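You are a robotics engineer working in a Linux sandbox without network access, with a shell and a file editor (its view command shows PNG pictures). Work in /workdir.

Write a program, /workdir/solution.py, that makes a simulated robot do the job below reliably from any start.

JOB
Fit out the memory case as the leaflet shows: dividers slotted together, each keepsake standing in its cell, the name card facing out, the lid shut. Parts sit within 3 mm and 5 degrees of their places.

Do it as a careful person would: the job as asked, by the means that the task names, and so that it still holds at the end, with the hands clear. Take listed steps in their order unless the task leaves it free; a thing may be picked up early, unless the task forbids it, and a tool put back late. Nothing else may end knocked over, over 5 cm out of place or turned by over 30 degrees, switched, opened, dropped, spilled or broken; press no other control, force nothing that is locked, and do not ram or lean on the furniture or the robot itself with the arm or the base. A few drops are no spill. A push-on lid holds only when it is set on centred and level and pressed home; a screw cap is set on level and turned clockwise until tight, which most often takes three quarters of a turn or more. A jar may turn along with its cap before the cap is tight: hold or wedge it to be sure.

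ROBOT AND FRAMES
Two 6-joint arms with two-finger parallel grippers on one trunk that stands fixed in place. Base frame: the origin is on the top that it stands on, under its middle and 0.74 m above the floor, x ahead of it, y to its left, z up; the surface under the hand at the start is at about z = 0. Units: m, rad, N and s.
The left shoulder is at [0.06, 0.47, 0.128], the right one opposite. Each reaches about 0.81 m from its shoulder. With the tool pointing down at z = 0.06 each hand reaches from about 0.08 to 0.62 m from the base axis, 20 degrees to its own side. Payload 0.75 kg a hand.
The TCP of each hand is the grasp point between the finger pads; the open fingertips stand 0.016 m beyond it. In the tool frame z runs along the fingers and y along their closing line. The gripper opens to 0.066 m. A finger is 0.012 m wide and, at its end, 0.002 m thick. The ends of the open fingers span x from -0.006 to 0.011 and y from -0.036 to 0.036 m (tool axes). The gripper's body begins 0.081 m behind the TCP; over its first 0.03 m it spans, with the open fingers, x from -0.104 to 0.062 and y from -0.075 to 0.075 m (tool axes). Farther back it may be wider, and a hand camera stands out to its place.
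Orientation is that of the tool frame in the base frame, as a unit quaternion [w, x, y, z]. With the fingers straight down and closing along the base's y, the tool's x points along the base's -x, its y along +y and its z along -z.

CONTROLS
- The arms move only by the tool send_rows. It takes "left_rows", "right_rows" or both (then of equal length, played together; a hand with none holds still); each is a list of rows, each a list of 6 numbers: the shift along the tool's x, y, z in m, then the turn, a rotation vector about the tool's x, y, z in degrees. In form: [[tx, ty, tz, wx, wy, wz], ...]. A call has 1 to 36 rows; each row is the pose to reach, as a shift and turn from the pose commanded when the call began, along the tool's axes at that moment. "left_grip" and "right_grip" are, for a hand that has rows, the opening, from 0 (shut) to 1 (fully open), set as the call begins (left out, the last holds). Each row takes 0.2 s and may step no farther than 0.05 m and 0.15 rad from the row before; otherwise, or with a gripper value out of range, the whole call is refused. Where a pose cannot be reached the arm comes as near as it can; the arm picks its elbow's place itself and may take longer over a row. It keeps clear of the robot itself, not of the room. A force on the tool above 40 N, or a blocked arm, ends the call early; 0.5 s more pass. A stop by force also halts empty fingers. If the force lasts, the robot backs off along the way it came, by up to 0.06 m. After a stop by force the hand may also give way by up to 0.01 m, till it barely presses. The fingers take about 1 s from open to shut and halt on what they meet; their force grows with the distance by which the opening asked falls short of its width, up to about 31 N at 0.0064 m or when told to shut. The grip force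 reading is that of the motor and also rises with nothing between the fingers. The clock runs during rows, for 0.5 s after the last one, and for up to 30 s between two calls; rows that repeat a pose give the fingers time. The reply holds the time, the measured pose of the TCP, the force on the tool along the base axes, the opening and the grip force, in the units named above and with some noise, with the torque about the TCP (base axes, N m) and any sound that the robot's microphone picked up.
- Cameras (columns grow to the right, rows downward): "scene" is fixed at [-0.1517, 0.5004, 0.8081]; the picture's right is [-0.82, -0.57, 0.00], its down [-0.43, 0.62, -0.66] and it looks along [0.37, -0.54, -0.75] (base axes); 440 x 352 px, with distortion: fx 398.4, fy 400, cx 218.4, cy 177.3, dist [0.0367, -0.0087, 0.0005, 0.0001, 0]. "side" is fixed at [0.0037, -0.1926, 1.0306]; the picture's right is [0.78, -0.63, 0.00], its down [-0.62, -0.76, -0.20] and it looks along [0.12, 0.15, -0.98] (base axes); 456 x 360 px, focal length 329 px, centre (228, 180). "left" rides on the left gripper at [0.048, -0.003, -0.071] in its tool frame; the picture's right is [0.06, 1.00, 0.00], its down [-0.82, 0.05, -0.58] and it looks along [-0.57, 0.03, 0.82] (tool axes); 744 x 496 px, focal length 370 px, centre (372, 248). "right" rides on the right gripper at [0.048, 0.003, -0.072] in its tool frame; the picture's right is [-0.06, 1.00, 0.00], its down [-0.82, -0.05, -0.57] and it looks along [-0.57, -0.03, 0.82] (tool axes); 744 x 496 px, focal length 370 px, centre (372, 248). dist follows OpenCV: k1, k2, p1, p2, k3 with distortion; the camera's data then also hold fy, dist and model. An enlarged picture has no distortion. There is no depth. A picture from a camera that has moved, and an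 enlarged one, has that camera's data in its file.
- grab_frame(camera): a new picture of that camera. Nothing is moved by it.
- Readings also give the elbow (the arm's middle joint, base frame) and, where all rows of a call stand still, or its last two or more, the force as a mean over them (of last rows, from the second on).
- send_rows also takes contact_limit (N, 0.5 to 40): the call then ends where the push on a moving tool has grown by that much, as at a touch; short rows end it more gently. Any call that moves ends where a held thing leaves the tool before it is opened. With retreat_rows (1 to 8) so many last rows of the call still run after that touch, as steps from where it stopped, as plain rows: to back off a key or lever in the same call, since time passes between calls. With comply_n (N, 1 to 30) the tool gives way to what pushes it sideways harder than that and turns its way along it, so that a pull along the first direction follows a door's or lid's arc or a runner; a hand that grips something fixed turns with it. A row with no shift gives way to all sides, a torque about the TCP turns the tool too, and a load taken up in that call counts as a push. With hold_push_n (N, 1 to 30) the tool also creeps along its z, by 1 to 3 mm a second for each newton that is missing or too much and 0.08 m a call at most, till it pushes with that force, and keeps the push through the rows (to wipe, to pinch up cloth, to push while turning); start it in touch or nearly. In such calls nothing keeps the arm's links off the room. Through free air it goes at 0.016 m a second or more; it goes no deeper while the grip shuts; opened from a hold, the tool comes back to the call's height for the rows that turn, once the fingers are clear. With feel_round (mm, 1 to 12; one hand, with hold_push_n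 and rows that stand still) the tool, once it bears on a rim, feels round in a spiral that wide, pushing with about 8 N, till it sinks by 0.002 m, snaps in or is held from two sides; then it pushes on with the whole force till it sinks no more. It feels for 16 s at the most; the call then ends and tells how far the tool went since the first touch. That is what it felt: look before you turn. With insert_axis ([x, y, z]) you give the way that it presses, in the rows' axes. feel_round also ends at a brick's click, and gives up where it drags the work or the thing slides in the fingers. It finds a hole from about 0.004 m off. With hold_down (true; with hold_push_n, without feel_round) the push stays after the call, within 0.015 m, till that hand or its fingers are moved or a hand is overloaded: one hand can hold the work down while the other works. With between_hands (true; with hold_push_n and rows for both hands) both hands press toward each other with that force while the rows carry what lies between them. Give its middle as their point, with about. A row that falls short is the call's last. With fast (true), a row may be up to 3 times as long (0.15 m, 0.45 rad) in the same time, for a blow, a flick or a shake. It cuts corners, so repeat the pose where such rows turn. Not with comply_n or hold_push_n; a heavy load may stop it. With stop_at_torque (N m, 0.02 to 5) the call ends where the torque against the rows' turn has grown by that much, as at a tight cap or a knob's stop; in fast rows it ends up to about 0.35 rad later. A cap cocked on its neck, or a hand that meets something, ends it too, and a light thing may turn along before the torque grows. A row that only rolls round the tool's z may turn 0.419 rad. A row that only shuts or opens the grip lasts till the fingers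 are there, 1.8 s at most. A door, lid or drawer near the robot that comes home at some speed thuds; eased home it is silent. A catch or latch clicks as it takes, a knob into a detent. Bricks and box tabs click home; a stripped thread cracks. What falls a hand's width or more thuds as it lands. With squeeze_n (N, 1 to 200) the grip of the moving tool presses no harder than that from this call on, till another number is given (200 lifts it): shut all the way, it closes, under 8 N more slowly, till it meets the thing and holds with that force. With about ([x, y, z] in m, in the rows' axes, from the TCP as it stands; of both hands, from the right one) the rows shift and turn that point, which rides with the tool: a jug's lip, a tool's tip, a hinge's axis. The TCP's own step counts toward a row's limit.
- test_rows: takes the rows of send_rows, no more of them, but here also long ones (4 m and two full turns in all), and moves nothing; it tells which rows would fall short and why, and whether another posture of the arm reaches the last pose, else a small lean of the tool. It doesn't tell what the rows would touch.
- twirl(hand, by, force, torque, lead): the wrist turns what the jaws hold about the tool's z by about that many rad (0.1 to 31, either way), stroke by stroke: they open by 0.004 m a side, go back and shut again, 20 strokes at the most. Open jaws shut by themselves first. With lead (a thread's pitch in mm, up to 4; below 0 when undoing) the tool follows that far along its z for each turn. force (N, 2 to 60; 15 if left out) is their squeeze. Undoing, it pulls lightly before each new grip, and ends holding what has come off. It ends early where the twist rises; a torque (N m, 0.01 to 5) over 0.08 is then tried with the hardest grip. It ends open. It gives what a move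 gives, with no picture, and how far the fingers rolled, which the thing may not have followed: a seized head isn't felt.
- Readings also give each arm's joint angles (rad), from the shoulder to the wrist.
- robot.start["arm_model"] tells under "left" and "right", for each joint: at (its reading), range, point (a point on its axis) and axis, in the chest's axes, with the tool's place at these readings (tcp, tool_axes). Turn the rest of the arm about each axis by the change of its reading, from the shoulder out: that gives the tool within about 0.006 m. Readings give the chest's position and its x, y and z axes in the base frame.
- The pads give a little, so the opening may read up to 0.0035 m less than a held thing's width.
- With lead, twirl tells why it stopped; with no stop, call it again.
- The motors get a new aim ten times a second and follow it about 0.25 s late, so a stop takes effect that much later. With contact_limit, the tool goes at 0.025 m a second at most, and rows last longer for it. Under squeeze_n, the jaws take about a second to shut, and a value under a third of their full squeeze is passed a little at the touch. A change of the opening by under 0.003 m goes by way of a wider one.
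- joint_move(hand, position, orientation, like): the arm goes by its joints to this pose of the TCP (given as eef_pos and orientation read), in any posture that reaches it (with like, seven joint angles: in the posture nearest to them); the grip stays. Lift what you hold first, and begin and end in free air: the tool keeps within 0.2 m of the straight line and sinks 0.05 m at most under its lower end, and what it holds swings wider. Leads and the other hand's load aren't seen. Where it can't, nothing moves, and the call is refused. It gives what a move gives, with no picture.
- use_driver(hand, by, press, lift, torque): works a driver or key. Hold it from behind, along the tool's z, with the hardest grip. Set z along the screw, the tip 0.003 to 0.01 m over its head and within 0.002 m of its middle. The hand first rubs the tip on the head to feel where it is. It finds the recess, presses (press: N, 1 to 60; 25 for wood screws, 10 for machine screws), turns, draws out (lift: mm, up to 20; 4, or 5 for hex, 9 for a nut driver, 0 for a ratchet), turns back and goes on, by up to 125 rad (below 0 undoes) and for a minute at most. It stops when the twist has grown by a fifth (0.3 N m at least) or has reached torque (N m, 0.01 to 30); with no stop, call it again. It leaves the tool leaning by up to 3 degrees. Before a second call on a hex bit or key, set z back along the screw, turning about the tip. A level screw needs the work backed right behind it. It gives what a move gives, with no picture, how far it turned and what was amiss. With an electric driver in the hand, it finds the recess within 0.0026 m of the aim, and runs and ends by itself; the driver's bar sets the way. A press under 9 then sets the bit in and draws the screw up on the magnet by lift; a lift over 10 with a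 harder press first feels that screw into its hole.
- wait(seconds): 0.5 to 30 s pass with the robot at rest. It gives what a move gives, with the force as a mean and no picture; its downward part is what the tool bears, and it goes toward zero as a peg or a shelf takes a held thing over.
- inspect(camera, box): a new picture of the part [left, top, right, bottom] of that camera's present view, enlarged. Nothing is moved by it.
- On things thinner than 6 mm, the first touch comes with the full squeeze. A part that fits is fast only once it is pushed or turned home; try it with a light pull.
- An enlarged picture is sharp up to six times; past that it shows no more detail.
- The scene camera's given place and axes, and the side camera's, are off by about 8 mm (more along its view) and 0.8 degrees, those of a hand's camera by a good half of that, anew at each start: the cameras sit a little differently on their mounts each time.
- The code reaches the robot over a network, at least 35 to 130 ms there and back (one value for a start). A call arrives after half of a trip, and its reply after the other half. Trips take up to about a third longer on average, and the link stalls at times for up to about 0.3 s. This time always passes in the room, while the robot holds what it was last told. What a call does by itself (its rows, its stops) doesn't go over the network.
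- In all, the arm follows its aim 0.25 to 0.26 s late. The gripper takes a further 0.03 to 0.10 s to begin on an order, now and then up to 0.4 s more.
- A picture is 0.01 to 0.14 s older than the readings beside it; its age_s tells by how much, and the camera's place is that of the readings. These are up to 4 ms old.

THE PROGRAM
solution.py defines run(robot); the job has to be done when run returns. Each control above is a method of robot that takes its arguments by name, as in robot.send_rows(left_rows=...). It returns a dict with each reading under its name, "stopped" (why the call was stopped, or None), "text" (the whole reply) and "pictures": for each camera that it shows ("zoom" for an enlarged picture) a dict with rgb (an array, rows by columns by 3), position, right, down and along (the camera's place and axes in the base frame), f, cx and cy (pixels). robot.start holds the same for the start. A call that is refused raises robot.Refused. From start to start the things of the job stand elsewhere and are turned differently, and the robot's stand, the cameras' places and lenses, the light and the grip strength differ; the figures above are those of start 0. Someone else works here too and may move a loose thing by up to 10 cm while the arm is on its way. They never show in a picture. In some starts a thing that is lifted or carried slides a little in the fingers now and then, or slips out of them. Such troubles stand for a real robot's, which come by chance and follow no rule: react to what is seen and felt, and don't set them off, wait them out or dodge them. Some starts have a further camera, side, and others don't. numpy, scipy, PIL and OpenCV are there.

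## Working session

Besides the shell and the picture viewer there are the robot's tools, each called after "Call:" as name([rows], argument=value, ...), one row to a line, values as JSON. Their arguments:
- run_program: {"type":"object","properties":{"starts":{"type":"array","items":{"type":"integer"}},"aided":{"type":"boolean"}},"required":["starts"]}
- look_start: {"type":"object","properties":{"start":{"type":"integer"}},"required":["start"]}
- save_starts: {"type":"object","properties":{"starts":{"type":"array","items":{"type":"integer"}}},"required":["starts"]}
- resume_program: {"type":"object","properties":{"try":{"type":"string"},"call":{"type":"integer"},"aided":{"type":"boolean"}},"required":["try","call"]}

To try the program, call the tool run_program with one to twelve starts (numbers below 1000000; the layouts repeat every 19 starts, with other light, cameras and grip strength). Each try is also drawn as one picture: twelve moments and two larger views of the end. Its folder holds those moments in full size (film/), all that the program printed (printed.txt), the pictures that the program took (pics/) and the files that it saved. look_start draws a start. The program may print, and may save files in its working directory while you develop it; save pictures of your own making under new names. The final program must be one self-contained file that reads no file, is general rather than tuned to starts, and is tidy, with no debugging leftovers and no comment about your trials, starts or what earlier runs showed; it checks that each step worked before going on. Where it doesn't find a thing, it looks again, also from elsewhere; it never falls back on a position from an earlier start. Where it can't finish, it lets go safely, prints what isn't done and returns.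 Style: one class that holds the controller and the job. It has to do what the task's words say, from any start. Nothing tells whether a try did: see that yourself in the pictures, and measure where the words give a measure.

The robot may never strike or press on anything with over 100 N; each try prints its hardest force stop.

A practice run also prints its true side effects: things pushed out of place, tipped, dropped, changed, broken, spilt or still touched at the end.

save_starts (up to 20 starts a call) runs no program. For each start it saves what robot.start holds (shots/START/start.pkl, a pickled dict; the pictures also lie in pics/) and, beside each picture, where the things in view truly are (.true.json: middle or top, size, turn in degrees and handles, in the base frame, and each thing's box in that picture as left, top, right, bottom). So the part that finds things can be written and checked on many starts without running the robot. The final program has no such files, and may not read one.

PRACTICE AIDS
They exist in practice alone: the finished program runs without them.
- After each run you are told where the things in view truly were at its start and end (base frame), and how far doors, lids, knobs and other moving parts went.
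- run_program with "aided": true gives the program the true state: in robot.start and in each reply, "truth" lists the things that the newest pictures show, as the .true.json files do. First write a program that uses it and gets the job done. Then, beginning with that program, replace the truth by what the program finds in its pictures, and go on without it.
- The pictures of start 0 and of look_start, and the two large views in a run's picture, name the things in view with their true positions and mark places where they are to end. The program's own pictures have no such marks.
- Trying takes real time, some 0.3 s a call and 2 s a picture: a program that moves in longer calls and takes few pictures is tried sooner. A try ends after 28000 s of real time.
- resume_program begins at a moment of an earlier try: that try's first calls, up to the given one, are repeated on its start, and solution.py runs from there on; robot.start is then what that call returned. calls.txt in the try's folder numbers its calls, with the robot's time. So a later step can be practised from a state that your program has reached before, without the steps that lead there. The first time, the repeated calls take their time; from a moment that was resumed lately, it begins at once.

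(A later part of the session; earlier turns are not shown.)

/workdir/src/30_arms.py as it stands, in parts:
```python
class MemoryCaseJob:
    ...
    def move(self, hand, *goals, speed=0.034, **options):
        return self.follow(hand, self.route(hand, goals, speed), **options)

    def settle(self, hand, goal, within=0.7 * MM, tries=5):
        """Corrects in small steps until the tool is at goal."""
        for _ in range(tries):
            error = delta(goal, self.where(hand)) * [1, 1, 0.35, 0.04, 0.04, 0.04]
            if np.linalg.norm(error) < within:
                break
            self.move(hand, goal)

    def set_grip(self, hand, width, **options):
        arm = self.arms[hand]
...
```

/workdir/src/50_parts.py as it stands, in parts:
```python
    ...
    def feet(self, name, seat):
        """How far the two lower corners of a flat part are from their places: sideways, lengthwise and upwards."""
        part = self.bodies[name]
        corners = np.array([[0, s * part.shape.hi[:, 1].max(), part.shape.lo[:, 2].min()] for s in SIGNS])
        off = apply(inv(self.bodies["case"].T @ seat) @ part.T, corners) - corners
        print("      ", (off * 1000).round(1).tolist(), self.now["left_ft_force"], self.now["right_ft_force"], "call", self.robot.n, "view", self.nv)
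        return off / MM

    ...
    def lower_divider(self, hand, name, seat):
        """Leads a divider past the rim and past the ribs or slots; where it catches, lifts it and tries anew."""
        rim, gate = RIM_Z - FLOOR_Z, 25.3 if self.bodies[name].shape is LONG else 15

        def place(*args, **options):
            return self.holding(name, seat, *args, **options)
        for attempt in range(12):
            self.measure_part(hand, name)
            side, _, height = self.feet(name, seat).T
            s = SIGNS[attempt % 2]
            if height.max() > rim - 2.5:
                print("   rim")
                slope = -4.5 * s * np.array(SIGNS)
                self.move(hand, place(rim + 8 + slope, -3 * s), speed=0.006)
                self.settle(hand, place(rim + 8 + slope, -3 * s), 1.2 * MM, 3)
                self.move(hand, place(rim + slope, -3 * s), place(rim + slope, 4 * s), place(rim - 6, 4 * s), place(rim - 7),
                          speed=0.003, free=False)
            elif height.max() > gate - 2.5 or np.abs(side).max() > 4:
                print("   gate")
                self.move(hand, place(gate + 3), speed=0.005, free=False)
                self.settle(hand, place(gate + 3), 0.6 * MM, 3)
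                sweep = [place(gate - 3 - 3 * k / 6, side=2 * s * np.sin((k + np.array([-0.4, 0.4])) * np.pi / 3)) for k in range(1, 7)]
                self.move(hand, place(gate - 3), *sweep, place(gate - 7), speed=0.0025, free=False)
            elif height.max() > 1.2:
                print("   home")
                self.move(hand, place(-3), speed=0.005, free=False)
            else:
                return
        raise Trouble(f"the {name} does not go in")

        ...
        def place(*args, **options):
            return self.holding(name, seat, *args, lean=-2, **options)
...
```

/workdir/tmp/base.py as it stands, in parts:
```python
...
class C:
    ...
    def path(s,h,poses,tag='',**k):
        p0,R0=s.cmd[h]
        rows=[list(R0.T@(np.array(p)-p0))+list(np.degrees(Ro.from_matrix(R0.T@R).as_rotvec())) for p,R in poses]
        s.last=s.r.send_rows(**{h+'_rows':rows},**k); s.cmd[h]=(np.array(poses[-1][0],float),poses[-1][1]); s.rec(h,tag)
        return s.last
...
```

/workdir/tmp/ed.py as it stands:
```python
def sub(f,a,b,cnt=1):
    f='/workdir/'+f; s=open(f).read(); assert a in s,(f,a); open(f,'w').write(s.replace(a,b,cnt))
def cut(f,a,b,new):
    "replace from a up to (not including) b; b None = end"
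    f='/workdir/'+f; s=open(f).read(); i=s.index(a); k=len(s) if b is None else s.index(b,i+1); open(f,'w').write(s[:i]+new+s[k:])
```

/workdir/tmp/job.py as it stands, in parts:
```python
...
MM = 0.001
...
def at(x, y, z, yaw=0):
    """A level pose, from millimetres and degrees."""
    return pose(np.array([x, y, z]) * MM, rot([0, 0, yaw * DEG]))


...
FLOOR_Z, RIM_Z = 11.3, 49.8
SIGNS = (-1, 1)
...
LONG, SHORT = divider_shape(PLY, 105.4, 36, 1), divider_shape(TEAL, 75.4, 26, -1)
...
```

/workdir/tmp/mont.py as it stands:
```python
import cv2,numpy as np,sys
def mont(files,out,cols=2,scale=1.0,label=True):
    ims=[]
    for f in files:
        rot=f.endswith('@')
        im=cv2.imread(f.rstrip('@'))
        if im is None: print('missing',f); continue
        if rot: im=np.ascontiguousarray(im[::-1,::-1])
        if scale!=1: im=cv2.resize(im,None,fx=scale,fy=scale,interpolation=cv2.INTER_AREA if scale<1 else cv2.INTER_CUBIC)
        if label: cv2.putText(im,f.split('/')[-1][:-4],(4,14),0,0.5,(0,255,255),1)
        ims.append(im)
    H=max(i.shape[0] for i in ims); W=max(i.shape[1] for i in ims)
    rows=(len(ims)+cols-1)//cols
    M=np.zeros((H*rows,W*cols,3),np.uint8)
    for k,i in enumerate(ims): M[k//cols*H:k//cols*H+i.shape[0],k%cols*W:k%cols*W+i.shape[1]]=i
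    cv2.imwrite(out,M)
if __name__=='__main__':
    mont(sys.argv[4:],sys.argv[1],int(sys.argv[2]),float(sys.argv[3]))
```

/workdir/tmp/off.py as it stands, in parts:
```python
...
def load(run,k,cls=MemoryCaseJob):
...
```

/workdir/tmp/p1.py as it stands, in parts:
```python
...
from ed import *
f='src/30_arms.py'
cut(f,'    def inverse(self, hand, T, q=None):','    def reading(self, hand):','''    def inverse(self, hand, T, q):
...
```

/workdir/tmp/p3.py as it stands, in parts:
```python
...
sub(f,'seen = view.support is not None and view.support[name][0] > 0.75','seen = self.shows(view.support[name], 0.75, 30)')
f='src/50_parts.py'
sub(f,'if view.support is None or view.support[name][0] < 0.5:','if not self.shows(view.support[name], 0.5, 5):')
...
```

Call:
run_program(starts=[13,14], aided=true)

```text
start 13: the program ran to its end; ended at 197 s after 120 calls; force stops 0; side effects: none; picture: runs/019_start13/film.png
truly, at the start (base frame, m): long divider middle [0.185, 0.245, 0.021], turned -90.0 degrees; short divider middle [0.185, -0.245, 0.021], turned -90.0 degrees; long divider middle [0.232, 0.245, 0.021], turned -90.0 degrees; short divider middle [0.232, -0.245, 0.021], turned -90.0 degrees; model lighthouse middle [0.1, -0.155, 0.016], turned 146.0 degrees; little sand jar middle [0.41, -0.052, 0.022], turned -98.0 degrees; sea urchin shell middle [0.401, -0.115, 0.017], turned 80.0 degrees; pocket compass middle [0.06, -0.254, 0.007], turned -20.0 degrees; beach pebble middle [0.411, -0.295, 0.016], turned -146.0 degrees; model buoy middle [0.403, -0.216, 0.021], turned 63.0 degrees; kite string reel middle [0.523, -0.246, 0.013], turned -115.0 degrees; larch cone middle [0.394, -0.4, 0.018], turned -81.0 degrees; green-topped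 film tub middle [0.109, -0.012, 0.015], turned 98.0 degrees; glazed lid middle [0.358, 0.25, 0.021], turned -90.0 degrees; seaside name card middle [0.285, -0.21, 0.022], turned -90.0 degrees; memory case middle [0.262, -0.015, 0.028], turned -90.0 degrees
truly, at the end (base frame, m): long divider middle [0.233, -0.015, 0.053], turned -91.0 degrees; short divider middle [0.187, -0.254, 0.021], turned -90.0 degrees; long divider middle [0.285, -0.016, 0.034], turned -91.0 degrees; short divider middle [0.234, -0.254, 0.021], turned -90.0 degrees; model lighthouse middle [0.1, -0.155, 0.016], turned 146.0 degrees; little sand jar middle [0.412, -0.06, 0.022], turned -98.0 degrees; sea urchin shell middle [0.403, -0.123, 0.017], turned 81.0 degrees; pocket compass middle [0.06, -0.254, 0.007], turned -20.0 degrees; beach pebble middle [0.413, -0.303, 0.016], turned -146.0 degrees; model buoy middle [0.405, -0.224, 0.021], turned 63.0 degrees; kite string reel middle [0.523, -0.246, 0.013], turned -115.0 degrees; larch cone middle [0.397, -0.409, 0.018], turned -78.0 degrees; green-topped film tub middle [0.109, -0.012, 0.015], turned 98.0 degrees; glazed lid middle [0.358, 0.242, 0.021], turned -90.0 degrees; seaside name card middle [0.287, -0.219, 0.022], turned -90.0 degrees; folded cream baby top middle [0.403, 0.736, 0.034], turned -89.0 degrees
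11  1.32 -2.09  0.08 -0.1 ] y -0.57
       [[0.6, -0.2, 30.4], [0.7, -0.3, 25.5]] [6.3, -15.0, -0.1] [0.8, -3.6, -0.9] call 34 view 17
   gate
      support [128. 149.]
      own [61. 66.] change [-0.21  0.35 -0.29  0.03  0.08  0.18] y -0.78
       [[-0.6, 0.6, 17.8], [-0.3, 0.6, 18.4]] [-3.4, 8.0, -0.4] [1.1, -1.8, 0.1] call 41 view 19
   home
      support [61. 70.]
      own [39. 64.] change [ 0.29 -0.07  0.19  0.06  0.07 -0.07] y -0.48
       [[0.1, -0.7, -0.2], [0.5, -0.7, 0.0]] [1.8, -2.2, 5.7] [0.4, -2.1, -0.1] call 44 view 21
      support [69. 76.]
       [[0.2, -0.8, -0.0], [2.2, -0.8, -0.2]] [0.6, -2.8, -3.6] [0.2, -1.4, 0.7] call 48 view 22
near long divider call 48 t 92.0
   grasp 0.0032 21.5 [-0.19  0.   -1.19  0.16  0.01  0.03]
      support [117. 126.]
      own [59. 64.] change [-0.26 -0.51  0.47 -0.08  0.11 -0.  ] y -0.26
       [[-0.5, 4.3, 42.4], [-1.9, 4.3, 46.9]] [-3.1, 10.3, -0.9] [0.8, 5.0, 0.4] call 58 view 25
   rim
      support [145. 164.]
      own [71. 73.] change [-0.18  3.21  0.11 -1.99  0.08 -0.07] y -0.43
       [[0.7, 2.4, 32.3], [0.5, 2.3, 25.9]] [4.7, -13.4, -1.3] [0.6, 3.5, 0.7] call 62 view 27
   gate
      support [117. 132.]
      own [35. 62.] change [ 0.05  1.66 -0.53 -4.3   0.03  0.63] y -0.39
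       [[3.6, 3.5, 26.8], [0.4, 3.0, 12.6]] [-0.9, 7.8, 5.8] [1.2, 3.5, -0.3] call 69 view 29
   gate
      support [122. 135.]
      own [38. 85.] change [ 0.14  0.77 -1.12 -5.    0.09  0.17] y -0.26
       [[4.0, 3.8, 26.6], [0.8, 3.2, 10.2]] [0.3, 3.7, 5.2] [0.6, 1.8, -0.2] call 76 view 31
   gate
      support [125. 145.]
      own [50. 60.] change [-0.07  1.48 -1.18 -6.53  0.02  0.58] y -0.36
       [[4.3, 3.4, 26.5], [0.1, 2.2, 5.0]] [-0.6, 8.7, 6.0] [0.9, 0.8, -0.1] call 83 view 33
   gate
      support [130. 147.]
      own [50. 59.] change [-0.37  2.45  1.62 -4.66  0.04  0.56] y -0.78
       [[3.6, -2.0, 26.6], [0.0, -3.0, 6.7]] [5.3, -7.5, 1.1] [0.5, 1.1, 0.1] call 90 view 35
   gate
Trying again: the left hand cannot reach there.
Trying again: the near long divider is not in its stand.
   grasp 0.0032 22.1 [ 0.68  0.   -0.23 -0.18  0.18 -0.02]
      support [ 10. 167.]
      support [ 14. 180.]
Trying again: the near long divider is not seen in the hand.
Stopped: the near long divider is not in its stand. Not done: near long divider, left short divider, right short divider, lighthouse, sand jar, shell, compass, pebble, buoy, reel, larch cone, film tub, name card, lid.
calls 120 views 41 robot time 196.6 real 328

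start 14: the program ran to its end; ended at 672 s after 457 calls; force stops 0; side effects: none; picture: runs/019_start14/film.png
truly, at the start (base frame, m): long divider middle [0.185, 0.245, 0.021], turned -90.0 degrees; short divider middle [0.185, -0.245, 0.021], turned -90.0 degrees; long divider middle [0.232, 0.245, 0.021], turned -90.0 degrees; short divider middle [0.232, -0.245, 0.021], turned -90.0 degrees; model lighthouse middle [0.14, -0.246, 0.019], turned 94.0 degrees; little sand jar middle [0.152, -0.16, 0.022], turned 82.0 degrees; sea urchin shell middle [0.412, 0.08, 0.017], turned 170.0 degrees; pocket compass middle [0.28, -0.273, 0.013], turned 106.0 degrees; beach pebble middle [0.445, -0.066, 0.016], turned 158.0 degrees; model buoy middle [0.401, -0.311, 0.021], turned -144.0 degrees; kite string reel middle [0.22, -0.351, 0.019], turned -83.0 degrees; larch cone middle [0.381, -0.239, 0.022], turned 35.0 degrees; green-topped film tub middle [0.412, 0.012, 0.021], turned 50.0 degrees; glazed lid middle [0.358, 0.25, 0.021], turned -90.0 degrees; seaside name card middle [0.285, -0.21, 0.022], turned -90.0 degrees; memory case middle [0.262, -0.015, 0.028], turned -90.0 degrees
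truly, at the end (base frame, m): long divider middle [0.239, -0.014, 0.026], turned -90.0 degrees; short divider middle [0.265, -0.05, 0.026], turned -180.0 degrees; long divider middle [0.292, -0.014, 0.026], turned -90.0 degrees; short divider middle [0.266, 0.022, 0.026], turned -180.0 degrees; model lighthouse middle [0.318, 0.06, 0.027], turned 37.0 degrees; little sand jar middle [0.316, -0.014, 0.027], turned 8.0 degrees; sea urchin shell middle [0.317, -0.085, 0.022], turned 81.0 degrees; pocket compass middle [0.266, 0.058, 0.018], turned 62.0 degrees; beach pebble middle [0.265, -0.014, 0.021], turned 114.0 degrees; model buoy middle [0.266, -0.086, 0.026], turned -173.0 degrees; kite string reel middle [0.214, 0.059, 0.024], turned -113.0 degrees; larch cone middle [0.214, -0.014, 0.027], turned 5.0 degrees; green-topped film tub middle [0.213, -0.086, 0.026], turned 95.0 degrees; glazed lid middle [0.266, -0.015, 0.059], turned -90.0 degrees; seaside name card middle [0.179, -0.013, 0.028], turned -90.0 degrees; folded cream baby top middle [0.402, 0.736, 0.034], turned -89.0 degrees
8 -0.31  0.06 -0.09  0.01] [1.0, 3.6, 5.4] call 357
   sight v90 moved 1.3 [2117.64, 2.51, 1.0, 92.75] ([0.2, 0.3, 0.0], 'tilt', 0) 
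   off 1.1
larch cone call 361 t 525.2
   sight v91 moved 0.1 [1449.89, 2.44, 1.0, 438.95] ([-0.0, 0.1, 0.0], 'tilt', 0) 
   sight v92 moved 0.0 [1396.71, 2.37, 1.0, 364.72] ([-0.0, 0.2, 0.0], 'tilt', 0) 
   grasp 28.5 of 30.0 15.8 [-1.18 -0.6  -0.73  0.07  0.09  0.05] call 371
   above True 28.5 view 93
   put [-0.17  0.21 -0.04  0.06 -0.19 -0.03] [-0.4, 0.6, 4.6] call 377
   sight v94 moved 0.7 [1334.23, 2.23, 1.0, 211.24] ([0.3, -0.2, 0.0], 'tilt', 0) 
   off 0.7
film tub call 381 t 551.4
   sight v95 moved 0.5 [2330.86, 2.65, 1.0, -2.16] ([-0.7, 0.4, 0.0], 'tilt', 0) 
   sight v96 moved 0.4 [2248.39, 2.54, 1.0, -2.01] ([-0.8, 0.8, 0.0], 'tilt', 0) 
   grasp 30.0 of 32.4 15.3 [-0.72 -0.2  -2.06  0.01  0.13  0.  ] call 393
   above True 30.0 view 97
   put [ 0.31 -0.   -0.11 -0.22 -0.05 -0.04] [4.8, -13.5, 2.9] call 403
   sight v98 moved 0.2 [2281.54, 2.58, 1.0, 60.6] ([-0.2, 0.1, 0.0], 'tilt', 0) 
   off 0.3
name card call 407 t 588.0
   grasp 0.0009 26.6 [ 0.43  0.   -2.27  0.18  0.28 -0.44]
      support [44. 52.]
      own None change [-0.38  0.18 -0.79 -0.61 -0.02 -0.03] y 0.38
       [[0.4, -3.7, 46.1], [-0.1, -3.7, 44.5]] [2.8, 4.3, -1.1] [0.4, -1.9, 1.9] call 421 view 101
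      support [34. 42.]
      own None change [-0.48 -0.49  1.29  0.34 -0.02 -0.02] y 0.86
       [[0.6, 1.3, 17.4], [0.2, 1.3, 17.9]] [0.8, 2.7, 0.1] [0.8, 10.7, 0.6] call 429 view 103
      support [28. 28.]
       [[0.2, -0.0, 0.2], [0.3, -0.0, 0.2]] [1.3, 2.2, -0.3] [-0.3, -0.1, -3.1] call 433 view 104
lid call 433 t 627.6
   sight v105 moved 0.5 None ([0.3, 0.1, -0.3], 'tilt', 0) 
   sight v106 moved 0.1 None ([0.4, 0.3, -0.3], 'tilt', 0) 
   grasp 21.3 of 22.4 25.9 [-0.08 -0.11  0.29 -0.23  0.28  0.31] call 441
      support [234. 242.]
       [[0.5, 0.9, 18.3], [2.6, 0.9, 19.4], [0.5, -0.7, 19.9], [2.6, -0.7, 20.9]] [-4.7, 10.2, -2.4] [-2.4, -4.7, -2.4] call 445 view 107
      change [ 0.26  0.13 -0.2  -0.24  0.13 -0.15]
      support [182. 183.]
       [[1.5, -0.4, -0.4], [1.3, -0.4, 0.1], [1.5, -0.2, -0.6], [1.3, -0.2, -0.1]] [-4.7, 11.3, -0.7] [-1.5, -2.3, -1.2] call 451 view 108
      change [ 0.25  0.15 -0.45  0.39  0.17  0.11]
      support [243. 249.]
       [[1.3, -0.7, -0.4], [1.0, -0.7, 0.0], [1.3, -0.5, -0.4], [1.0, -0.5, -0.0]] [2.4, -4.1, -3.2] [-1.2, -1.0, -1.5] call 455 view 109
calls 457 views 109 robot time 672.1 real 1027
```

```bash
cd /workdir && sed -n 1,60p runs/019_start13/printed.txt
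```

```text
   spot v3 left  [('lid', ([0.1, -0.0, -0.3], 'tilt', 0)), ('sand jar', ([-1.0, 1.1, 0.0], 'tilt', 0)), ('shell', ([-0.3, 0.3, 0.0], 'tilt', 0)), ('film tub', ([0.4, 0.4, 0.0], 'tilt', 0))]
   spot v4 right  []
   spot v7 right  [('buoy', ([-0.0, -0.2, 0.0], 'tilt', 0)), ('larch cone', ([-0.8, 1.9, 1.2], 'tilt', 36))]
   spot v8 right  []
   spot v9 right  [('pebble', ([-0.2, -0.0, 0.0], 'tilt', 0)), ('reel', ([-0.6, 0.4, 0.0], 'tilt', 0))]
   spot v10 left  []
   spot v11 left  []
   spot v12 left  [('lighthouse', ([-0.1, -0.1, 0.0], 'tilt', 0)), ('compass', ([-0.0, 0.8, 0.0], 'tilt', 0))]
far long divider call 19 t 53.2
   grasp 0.0032 21.1 [ 0.3   0.   -1.36 -0.12  0.01  0.11]
      support [132. 167.]
      own [57. 60.] change [-0.5  -0.2  -0.58 -0.03  0.05  0.13] y -0.5
       [[2.6, 3.7, 45.0], [1.7, 3.7, 47.7]] [-1.5, 5.9, 1.2] [0.2, -5.5, -1.1] call 30 view 15
   rim
      support [136. 149.]
      own [41. 60.] change [-0.07 -0.11  1.32 -2.09  0.08 -0.1 ] y -0.57
       [[0.6, -0.2, 30.4], [0.7, -0.3, 25.5]] [6.3, -15.0, -0.1] [0.8, -3.6, -0.9] call 34 view 17
   gate
      support [128. 149.]
      own [61. 66.] change [-0.21  0.35 -0.29  0.03  0.08  0.18] y -0.78
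       [[-0.6, 0.6, 17.8], [-0.3, 0.6, 18.4]] [-3.4, 8.0, -0.4] [1.1, -1.8, 0.1] call 41 view 19
   home
      support [61. 70.]
      own [39. 64.] change [ 0.29 -0.07  0.19  0.06  0.07 -0.07] y -0.48
       [[0.1, -0.7, -0.2], [0.5, -0.7, 0.0]] [1.8, -2.2, 5.7] [0.4, -2.1, -0.1] call 44 view 21
      support [69. 76.]
       [[0.2, -0.8, -0.0], [2.2, -0.8, -0.2]] [0.6, -2.8, -3.6] [0.2, -1.4, 0.7] call 48 view 22
near long divider call 48 t 92.0
   grasp 0.0032 21.5 [-0.19  0.   -1.19  0.16  0.01  0.03]
      support [117. 126.]
      own [59. 64.] change [-0.26 -0.51  0.47 -0.08  0.11 -0.  ] y -0.26
       [[-0.5, 4.3, 42.4], [-1.9, 4.3, 46.9]] [-3.1, 10.3, -0.9] [0.8, 5.0, 0.4] call 58 view 25
   rim
      support [145. 164.]
      own [71. 73.] change [-0.18  3.21  0.11 -1.99  0.08 -0.07] y -0.43
       [[0.7, 2.4, 32.3], [0.5, 2.3, 25.9]] [4.7, -13.4, -1.3] [0.6, 3.5, 0.7] call 62 view 27
   gate
      support [117. 132.]
      own [35. 62.] change [ 0.05  1.66 -0.53 -4.3   0.03  0.63] y -0.39
       [[3.6, 3.5, 26.8], [0.4, 3.0, 12.6]] [-0.9, 7.8, 5.8] [1.2, 3.5, -0.3] call 69 view 29
   gate
      support [122. 135.]
      own [38. 85.] change [ 0.14  0.77 -1.12 -5.    0.09  0.17] y -0.26
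       [[4.0, 3.8, 26.6], [0.8, 3.2, 10.2]] [0.3, 3.7, 5.2] [0.6, 1.8, -0.2] call 76 view 31
   gate
      support [125. 145.]
      own [50. 60.] change [-0.07  1.48 -1.18 -6.53  0.02  0.58] y -0.36
       [[4.3, 3.4, 26.5], [0.1, 2.2, 5.0]] [-0.6, 8.7, 6.0] [0.9, 0.8, -0.1] call 83 view 33
   gate
      support [130. 147.]
      own [50. 59.] change [-0.37  2.45  1.62 -4.66  0.04  0.56] y -0.78
       [[3.6, -2.0, 26.6], [0.0, -3.0, 6.7]] [5.3, -7.5, 1.1] [0.5, 1.1, 0.1] call 90 view 35
   gate
Trying again: the left hand cannot reach there.
Trying again: the near long divider is not in its stand.
   grasp 0.0032 22.1 [ 0.68  0.   -0.23 -0.18  0.18 -0.02]
      support [ 10. 167.]
      support [ 14. 180.]
Trying again: the near long divider is not seen in the hand.
Stopped: the near long divider is not in its stand. Not done: near long divider, left short divider, right short divider, lighthouse, sand jar, shell, compass, pebble, buoy, reel, larch cone, film tub, name card, lid.
```

```bash
cd /workdir && python3 tmp/mont.py tmp/m.jpg 3 0.7 runs/019_start13/v0{22,25,27,29,31,35}.jpg && python3 - <<'E'
import pickle
f,log=pickle.load(open('/workdir/runs/019_start13/log.pkl','rb'))
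for n,k,a,r in log:
    if 'truth' in r and k!='send_rows':
        print(n,k[:4],r.get('time'),[(t['name'][:6],t['centre'],t['tilt'],t['yaw']) for t in r['truth'] if 'long' in t['name'] or 'memory' in t['name'] or 'card' in t['name']])
E
```

```text
2 grab None [('long d', [0.185, 0.245, 0.021], 0, -90.0), ('long d', [0.232, 0.245, 0.021], 0, -90.0), ('seasid', [0.285, -0.21, 0.022], 0, -90.0), ('memory', [0.262, -0.015, 0.028], 0, -90.0)]
5 grab None [('long d', [0.185, 0.245, 0.021], 0, -90.0), ('long d', [0.232, 0.245, 0.021], 0, -90.0), ('seasid', [0.285, -0.21, 0.022], 0, -90.0), ('memory', [0.262, -0.015, 0.028], 0, -90.0)]
8 grab None [('long d', [0.185, 0.245, 0.021], 0, -90.0), ('long d', [0.232, 0.245, 0.021], 0, -90.0), ('seasid', [0.285, -0.21, 0.022], 0, -90.0), ('memory', [0.262, -0.015, 0.028], 0, -90.0)]
10 grab None [('long d', [0.185, 0.245, 0.021], 0, -90.0), ('long d', [0.232, 0.245, 0.021], 0, -90.0), ('seasid', [0.285, -0.21, 0.022], 0, -90.0), ('memory', [0.262, -0.015, 0.028], 0, -90.0)]
12 grab None [('long d', [0.185, 0.245, 0.021], 0, -90.0), ('long d', [0.232, 0.245, 0.021], 0, -90.0), ('seasid', [0.285, -0.21, 0.022], 0, -90.0), ('memory', [0.262, -0.015, 0.028], 0, -90.0)]
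15 grab None [('long d', [0.185, 0.245, 0.021], 0, -90.0), ('long d', [0.232, 0.245, 0.021], 0, -90.0), ('seasid', [0.285, -0.21, 0.022], 0, -90.0), ('memory', [0.262, -0.015, 0.028], 0, -90.0)]
17 grab None [('long d', [0.185, 0.245, 0.021], 0, -90.0), ('long d', [0.232, 0.245, 0.021], 0, -90.0), ('seasid', [0.285, -0.21, 0.022], 0, -90.0), ('memory', [0.262, -0.015, 0.028], 0, -90.0)]
19 grab None [('long d', [0.185, 0.245, 0.021], 0, -90.0), ('long d', [0.232, 0.245, 0.021], 0, -90.0), ('seasid', [0.285, -0.21, 0.022], 0, -90.0), ('memory', [0.262, -0.015, 0.028], 0, -90.0)]
21 grab None [('long d', [0.185, 0.245, 0.021], 0, -90.0), ('long d', [0.232, 0.245, 0.021], 0, -90.0), ('seasid', [0.285, -0.21, 0.022], 0, -90.0), ('memory', [0.262, -0.015, 0.028], 0, -90.0)]
29 grab None [('long d', [0.185, 0.245, 0.021], 0, -90.0), ('long d', [0.293, -0.011, 0.073], 1, -90.0), ('seasid', [0.285, -0.21, 0.022], 0, -90.0), ('memory', [0.262, -0.015, 0.028], 0, -90.0)]
30 insp None [('long d', [0.185, 0.245, 0.021], 0, -90.0), ('long d', [0.293, -0.011, 0.073], 1, -90.0), ('seasid', [0.285, -0.21, 0.022], 0, -90.0), ('memory', [0.262, -0.015, 0.028], 0, -90.0)]
33 grab None [('long d', [0.185, 0.245, 0.021], 0, -90.0), ('long d', [0.292, -0.015, 0.054], 1, -90.0), ('seasid', [0.285, -0.21, 0.022], 0, -90.0), ('memory', [0.262, -0.016, 0.028], 0, -90.0)]
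34 insp None [('long d', [0.185, 0.245, 0.021], 0, -90.0), ('long d', [0.292, -0.015, 0.054], 1, -90.0), ('seasid', [0.285, -0.21, 0.022], 0, -90.0), ('memory', [0.262, -0.016, 0.028], 0, -90.0)]
40 grab None [('long d', [0.185, 0.245, 0.021], 0, -90.0), ('long d', [0.291, -0.015, 0.044], 0, -90.0), ('seasid', [0.285, -0.21, 0.022], 0, -90.0), ('memory', [0.262, -0.016, 0.028], 0, -90.0)]
41 insp None [('long d', [0.185, 0.245, 0.021], 0, -90.0), ('long d', [0.291, -0.015, 0.044], 0, -90.0), ('seasid', [0.285, -0.21, 0.022], 0, -90.0), ('memory', [0.262, -0.016, 0.028], 0, -90.0)]
43 grab None [('long d', [0.185, 0.245, 0.021], 0, -90.0), ('long d', [0.291, -0.016, 0.026], 0, -90.0), ('seasid', [0.285, -0.21, 0.022], 0, -90.0), ('memory', [0.262, -0.016, 0.028], 0, -90.0)]
44 insp None [('long d', [0.185, 0.245, 0.021], 0, -90.0), ('long d', [0.291, -0.016, 0.026], 0, -90.0), ('seasid', [0.285, -0.21, 0.022], 0, -90.0), ('memory', [0.262, -0.016, 0.028], 0, -90.0)]
48 insp None [('long d', [0.185, 0.245, 0.021], 0, -90.0), ('long d', [0.291, -0.016, 0.026], 0, -90.0), ('seasid', [0.285, -0.21, 0.022], 0, -90.0), ('memory', [0.262, -0.016, 0.028], 0, -90.0)]
50 grab None [('long d', [0.185, 0.245, 0.021], 0, -90.0), ('long d', [0.291, -0.016, 0.026], 0, -90.0), ('seasid', [0.285, -0.21, 0.022], 0, -90.0), ('memory', [0.262, -0.016, 0.028], 0, -90.0)]
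57 grab None [('long d', [0.238, -0.011, 0.071], 1, -90.0), ('long d', [0.291, -0.016, 0.026], 0, -90.0), ('seasid', [0.285, -0.21, 0.022], 0, -90.0), ('memory', [0.262, -0.016, 0.028], 0, -90.0)]
58 insp None [('long d', [0.238, -0.011, 0.071], 1, -90.0), ('long d', [0.291, -0.016, 0.026], 0, -90.0), ('seasid', [0.285, -0.21, 0.022], 0, -90.0), ('memory', [0.262, -0.016, 0.028], 0, -90.0)]
61 grab None [('long d', [0.24, -0.016, 0.055], 2, -90.0), ('long d', [0.291, -0.017, 0.026], 0, -90.0), ('seasid', [0.285, -0.21, 0.022], 0, -90.0), ('memory', [0.263, -0.016, 0.028], 0, -90.0)]
62 insp None [('long d', [0.24, -0.016, 0.055], 2, -90.0), ('long d', [0.291, -0.017, 0.026], 0, -90.0), ('seasid', [0.285, -0.21, 0.022], 0, -90.0), ('memory', [0.263, -0.016, 0.028], 0, -90.0)]
68 grab None [('long d', [0.241, -0.016, 0.046], 4, -89.0), ('long d', [0.291, -0.017, 0.026], 0, -90.0), ('seasid', [0.285, -0.21, 0.022], 0, -90.0), ('memory', [0.263, -0.016, 0.028], 0, -90.0)]
69 insp None [('long d', [0.241, -0.016, 0.046], 4, -89.0), ('long d', [0.291, -0.017, 0.026], 0, -90.0), ('seasid', [0.285, -0.21, 0.022], 0, -90.0), ('memory', [0.263, -0.016, 0.028], 0, -90.0)]
75 grab None [('long d', [0.241, -0.016, 0.045], 4, -89.0), ('long d', [0.292, -0.017, 0.026], 0, -90.0), ('seasid', [0.285, -0.21, 0.022], 0, -90.0), ('memory', [0.263, -0.016, 0.028], 0, -90.0)]
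76 insp None [('long d', [0.241, -0.016, 0.045], 5, -89.0), ('long d', [0.292, -0.017, 0.026], 0, -90.0), ('seasid', [0.285, -0.21, 0.022], 0, -90.0), ('memory', [0.263, -0.016, 0.028], 0, -90.0)]
82 grab None [('long d', [0.241, -0.018, 0.043], 6, -89.0), ('long d', [0.292, -0.018, 0.026], 0, -90.0), ('seasid', [0.285, -0.212, 0.022], 0, -90.0), ('memory', [0.263, -0.018, 0.028], 0, -90.0)]
83 insp None [('long d', [0.241, -0.018, 0.042], 6, -89.0), ('long d', [0.292, -0.018, 0.026], 0, -90.0), ('seasid', [0.285, -0.212, 0.022], 0, -90.0), ('memory', [0.263, -0.018, 0.028], 0, -90.0)]
89 grab None [('long d', [0.241, -0.022, 0.044], 6, -89.0), ('long d', [0.291, -0.023, 0.027], 1, -90.0), ('seasid', [0.286, -0.216, 0.022], 0, -90.0), ('memory', [0.262, -0.022, 0.029], 1, -90.0)]
90 insp None [('long d', [0.241, -0.022, 0.044], 6, -89.0), ('long d', [0.291, -0.023, 0.027], 1, -90.0), ('seasid', [0.286, -0.216, 0.022], 0, -90.0), ('memory', [0.262, -0.022, 0.029], 1, -90.0)]
97 grab None [('long d', [0.239, -0.025, 0.043], 7, -90.0), ('long d', [0.291, -0.025, 0.026], 0, -90.0), ('seasid', [0.287, -0.219, 0.022], 0, -90.0), ('memory', [0.263, -0.024, 0.028], 0, -90.0)]
99 grab None [('long d', [0.239, -0.025, 0.043], 7, -90.0), ('long d', [0.291, -0.025, 0.026], 0, -90.0), ('seasid', [0.287, -0.219, 0.022], 0, -90.0), ('memory', [0.263, -0.024, 0.028], 0, -90.0)]
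110 grab None [('long d', [0.235, -0.019, 0.069], 2, -91.0), ('long d', [0.284, -0.018, 0.045], 9, -91.0), ('seasid', [0.287, -0.219, 0.022], 0, -90.0), ('memory', [0.256, -0.017, 0.05], 9, -91.0)]
111 insp None [('long d', [0.235, -0.019, 0.069], 2, -90.0), ('long d', [0.284, -0.018, 0.045], 9, -91.0), ('seasid', [0.287, -0.219, 0.022], 0, -90.0), ('memory', [0.256, -0.017, 0.05], 9, -91.0)]
112 insp None [('long d', [0.235, -0.019, 0.069], 2, -90.0), ('long d', [0.284, -0.018, 0.044], 9, -91.0), ('seasid', [0.287, -0.219, 0.022], 0, -90.0), ('memory', [0.256, -0.018, 0.05], 9, -91.0)]
119 grab None [('long d', [0.233, -0.015, 0.053], 7, -91.0), ('long d', [0.285, -0.016, 0.034], 0, -91.0), ('seasid', [0.287, -0.219, 0.022], 0, -90.0), ('memory', [0.256, -0.015, 0.036], 0, -91.0)]
```

View /workdir/tmp/m.jpg

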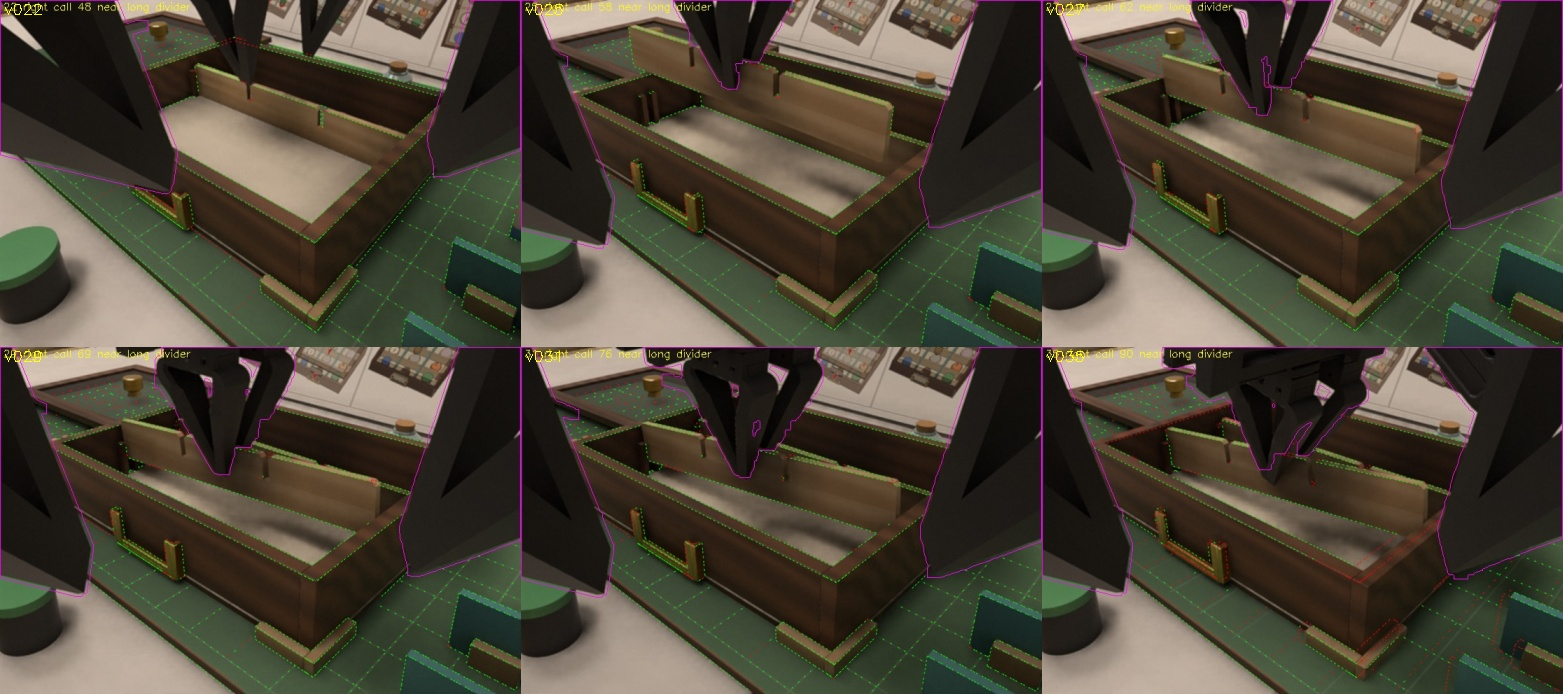

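```bash
cd /workdir && export OMP_NUM_THREADS=1 OPENBLAS_NUM_THREADS=1 && python3 - <<'E'
import cv2,pickle,numpy as np
ims=[]
for k in (25,27):
    d,st=pickle.load(open(f'/workdir/runs/019_start13/v{k:03d}.pkl','rb'))
    raw=cv2.imdecode(d['rgb'],1)[::-1,::-1,::-1]; im=cv2.imread(f'/workdir/runs/019_start13/v{k:03d}.jpg')
    for a in (raw,im): ims.append(cv2.resize(np.clip(a[20:260,130:600]*1.4,0,255).astype(np.uint8),None,fx=1.7,fy=1.7,interpolation=cv2.INTER_CUBIC))
cv2.imwrite('/workdir/tmp/m.jpg',np.vstack([np.hstack(ims[:2]),np.hstack(ims[2:])]))
E
```

```text
(no output)
```

View /workdir/tmp/m.jpg

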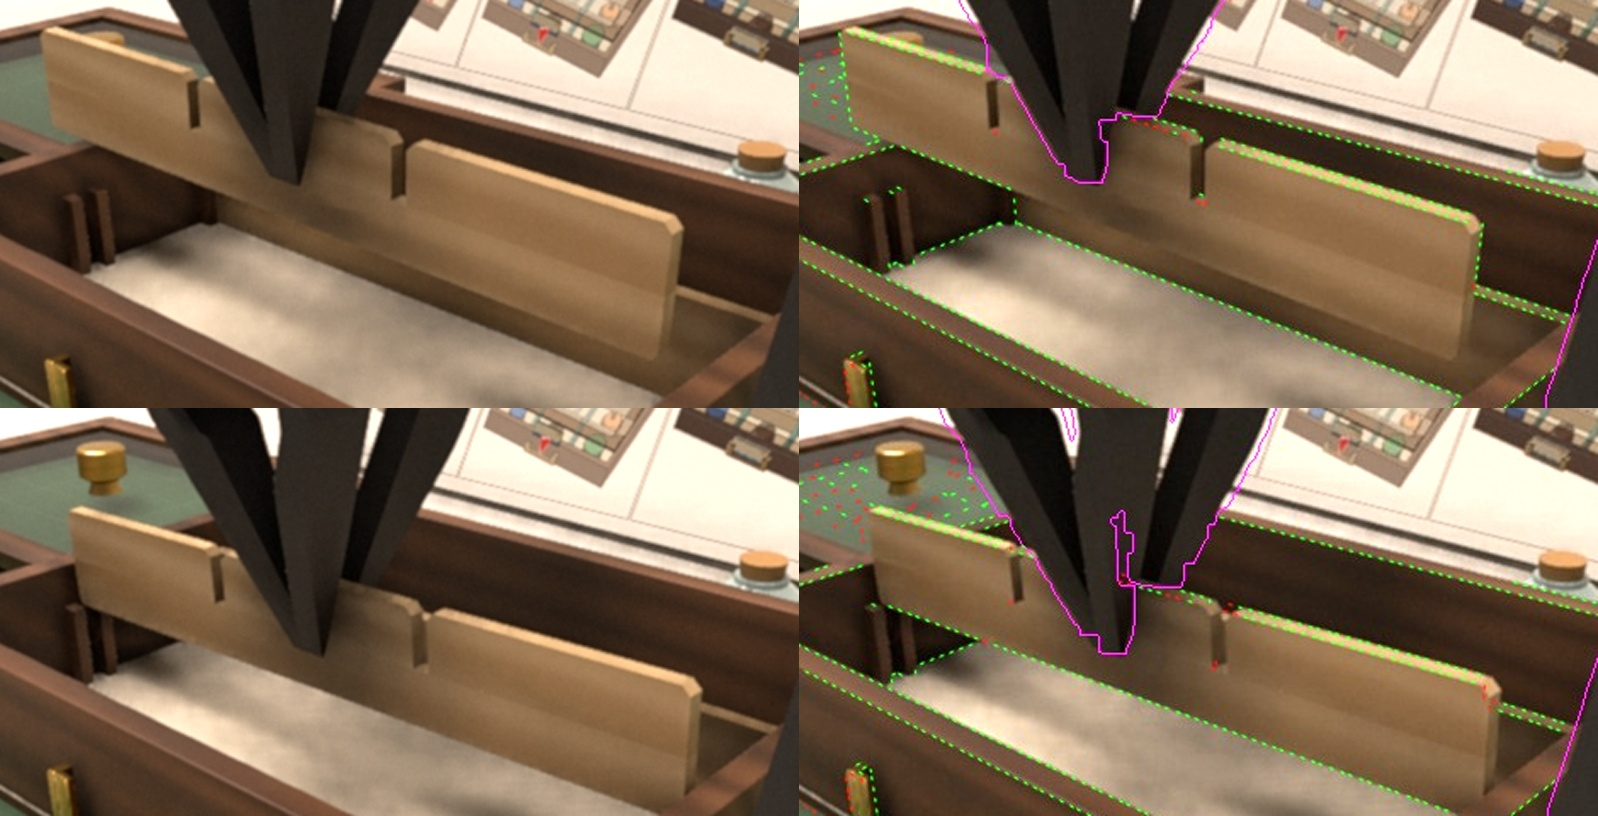

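```bash
cd /workdir && export OMP_NUM_THREADS=1 OPENBLAS_NUM_THREADS=1 && cp -r src tmp/src_bak3 && python3 - <<'E'
import sys; sys.path.insert(0,'tmp')
from ed import *
sub('src/30_arms.py',"def settle(self, hand, goal, within=0.7 * MM, tries=5):","def settle(self, hand, goal, within=0.7 * MM, tries=5, free=True):")
sub('src/30_arms.py',"""                break
            self.move(hand, goal)
""","""                break
            self.move(hand, goal, free=free)
""")
sub('src/50_parts.py',"""            side, _, height = self.feet(name, seat).T
            s = SIGNS[attempt % 2]
            if height.max() > rim - 2.5:
""","""            side, along, height = self.feet(name, seat).T
            s = SIGNS[attempt % 2]
            if height.max() < rim - 2.5:  # the walls tell better than the picture where it is lengthwise
                part.grasp = part.grasp @ at(0, -along.mean(), 0)
            if height.max() >= rim - 2.5:
""")
sub('src/50_parts.py',"""        rim, gate = RIM_Z - FLOOR_Z, 25.3 if self.bodies[name].shape is LONG else 15
""","""        part = self.bodies[name]
        rim, gate = RIM_Z - FLOOR_Z, 25.3 if part.shape is LONG else 15
""")
sub('src/50_parts.py',"self.settle(hand, place(gate + 3), 0.6 * MM, 3)","self.settle(hand, place(gate + 3), 0.6 * MM, 3, free=False)")
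E
grep -n "name card" -A3 runs/019_start14/printed.txt | head -8; python3 - <<'E'
import cv2,pickle,numpy as np
ims=[]
for run,k in (('019_start14',99),('019_start14',101),('019_start14',103),('019_start14',104),('019_start14',4),('019_start14',100)):
    d,st=pickle.load(open(f'/workdir/runs/{run}/v{k:03d}.pkl','rb'))
    ims.append(cv2.resize(cv2.imdecode(d['rgb'],1)[::-1,::-1,::-1],(744,496)))
cv2.imwrite('/workdir/tmp/m.jpg',np.vstack([np.hstack(ims[:2]),np.hstack(ims[2:4]),np.hstack(ims[4:])]))
E
```

```text
177:name card call 407 t 588.0
178-   grasp 0.0009 26.6 [ 0.43  0.   -2.27  0.18  0.28 -0.44]
179-      support [44. 52.]
180-      own None change [-0.38  0.18 -0.79 -0.61 -0.02 -0.03] y 0.38
```

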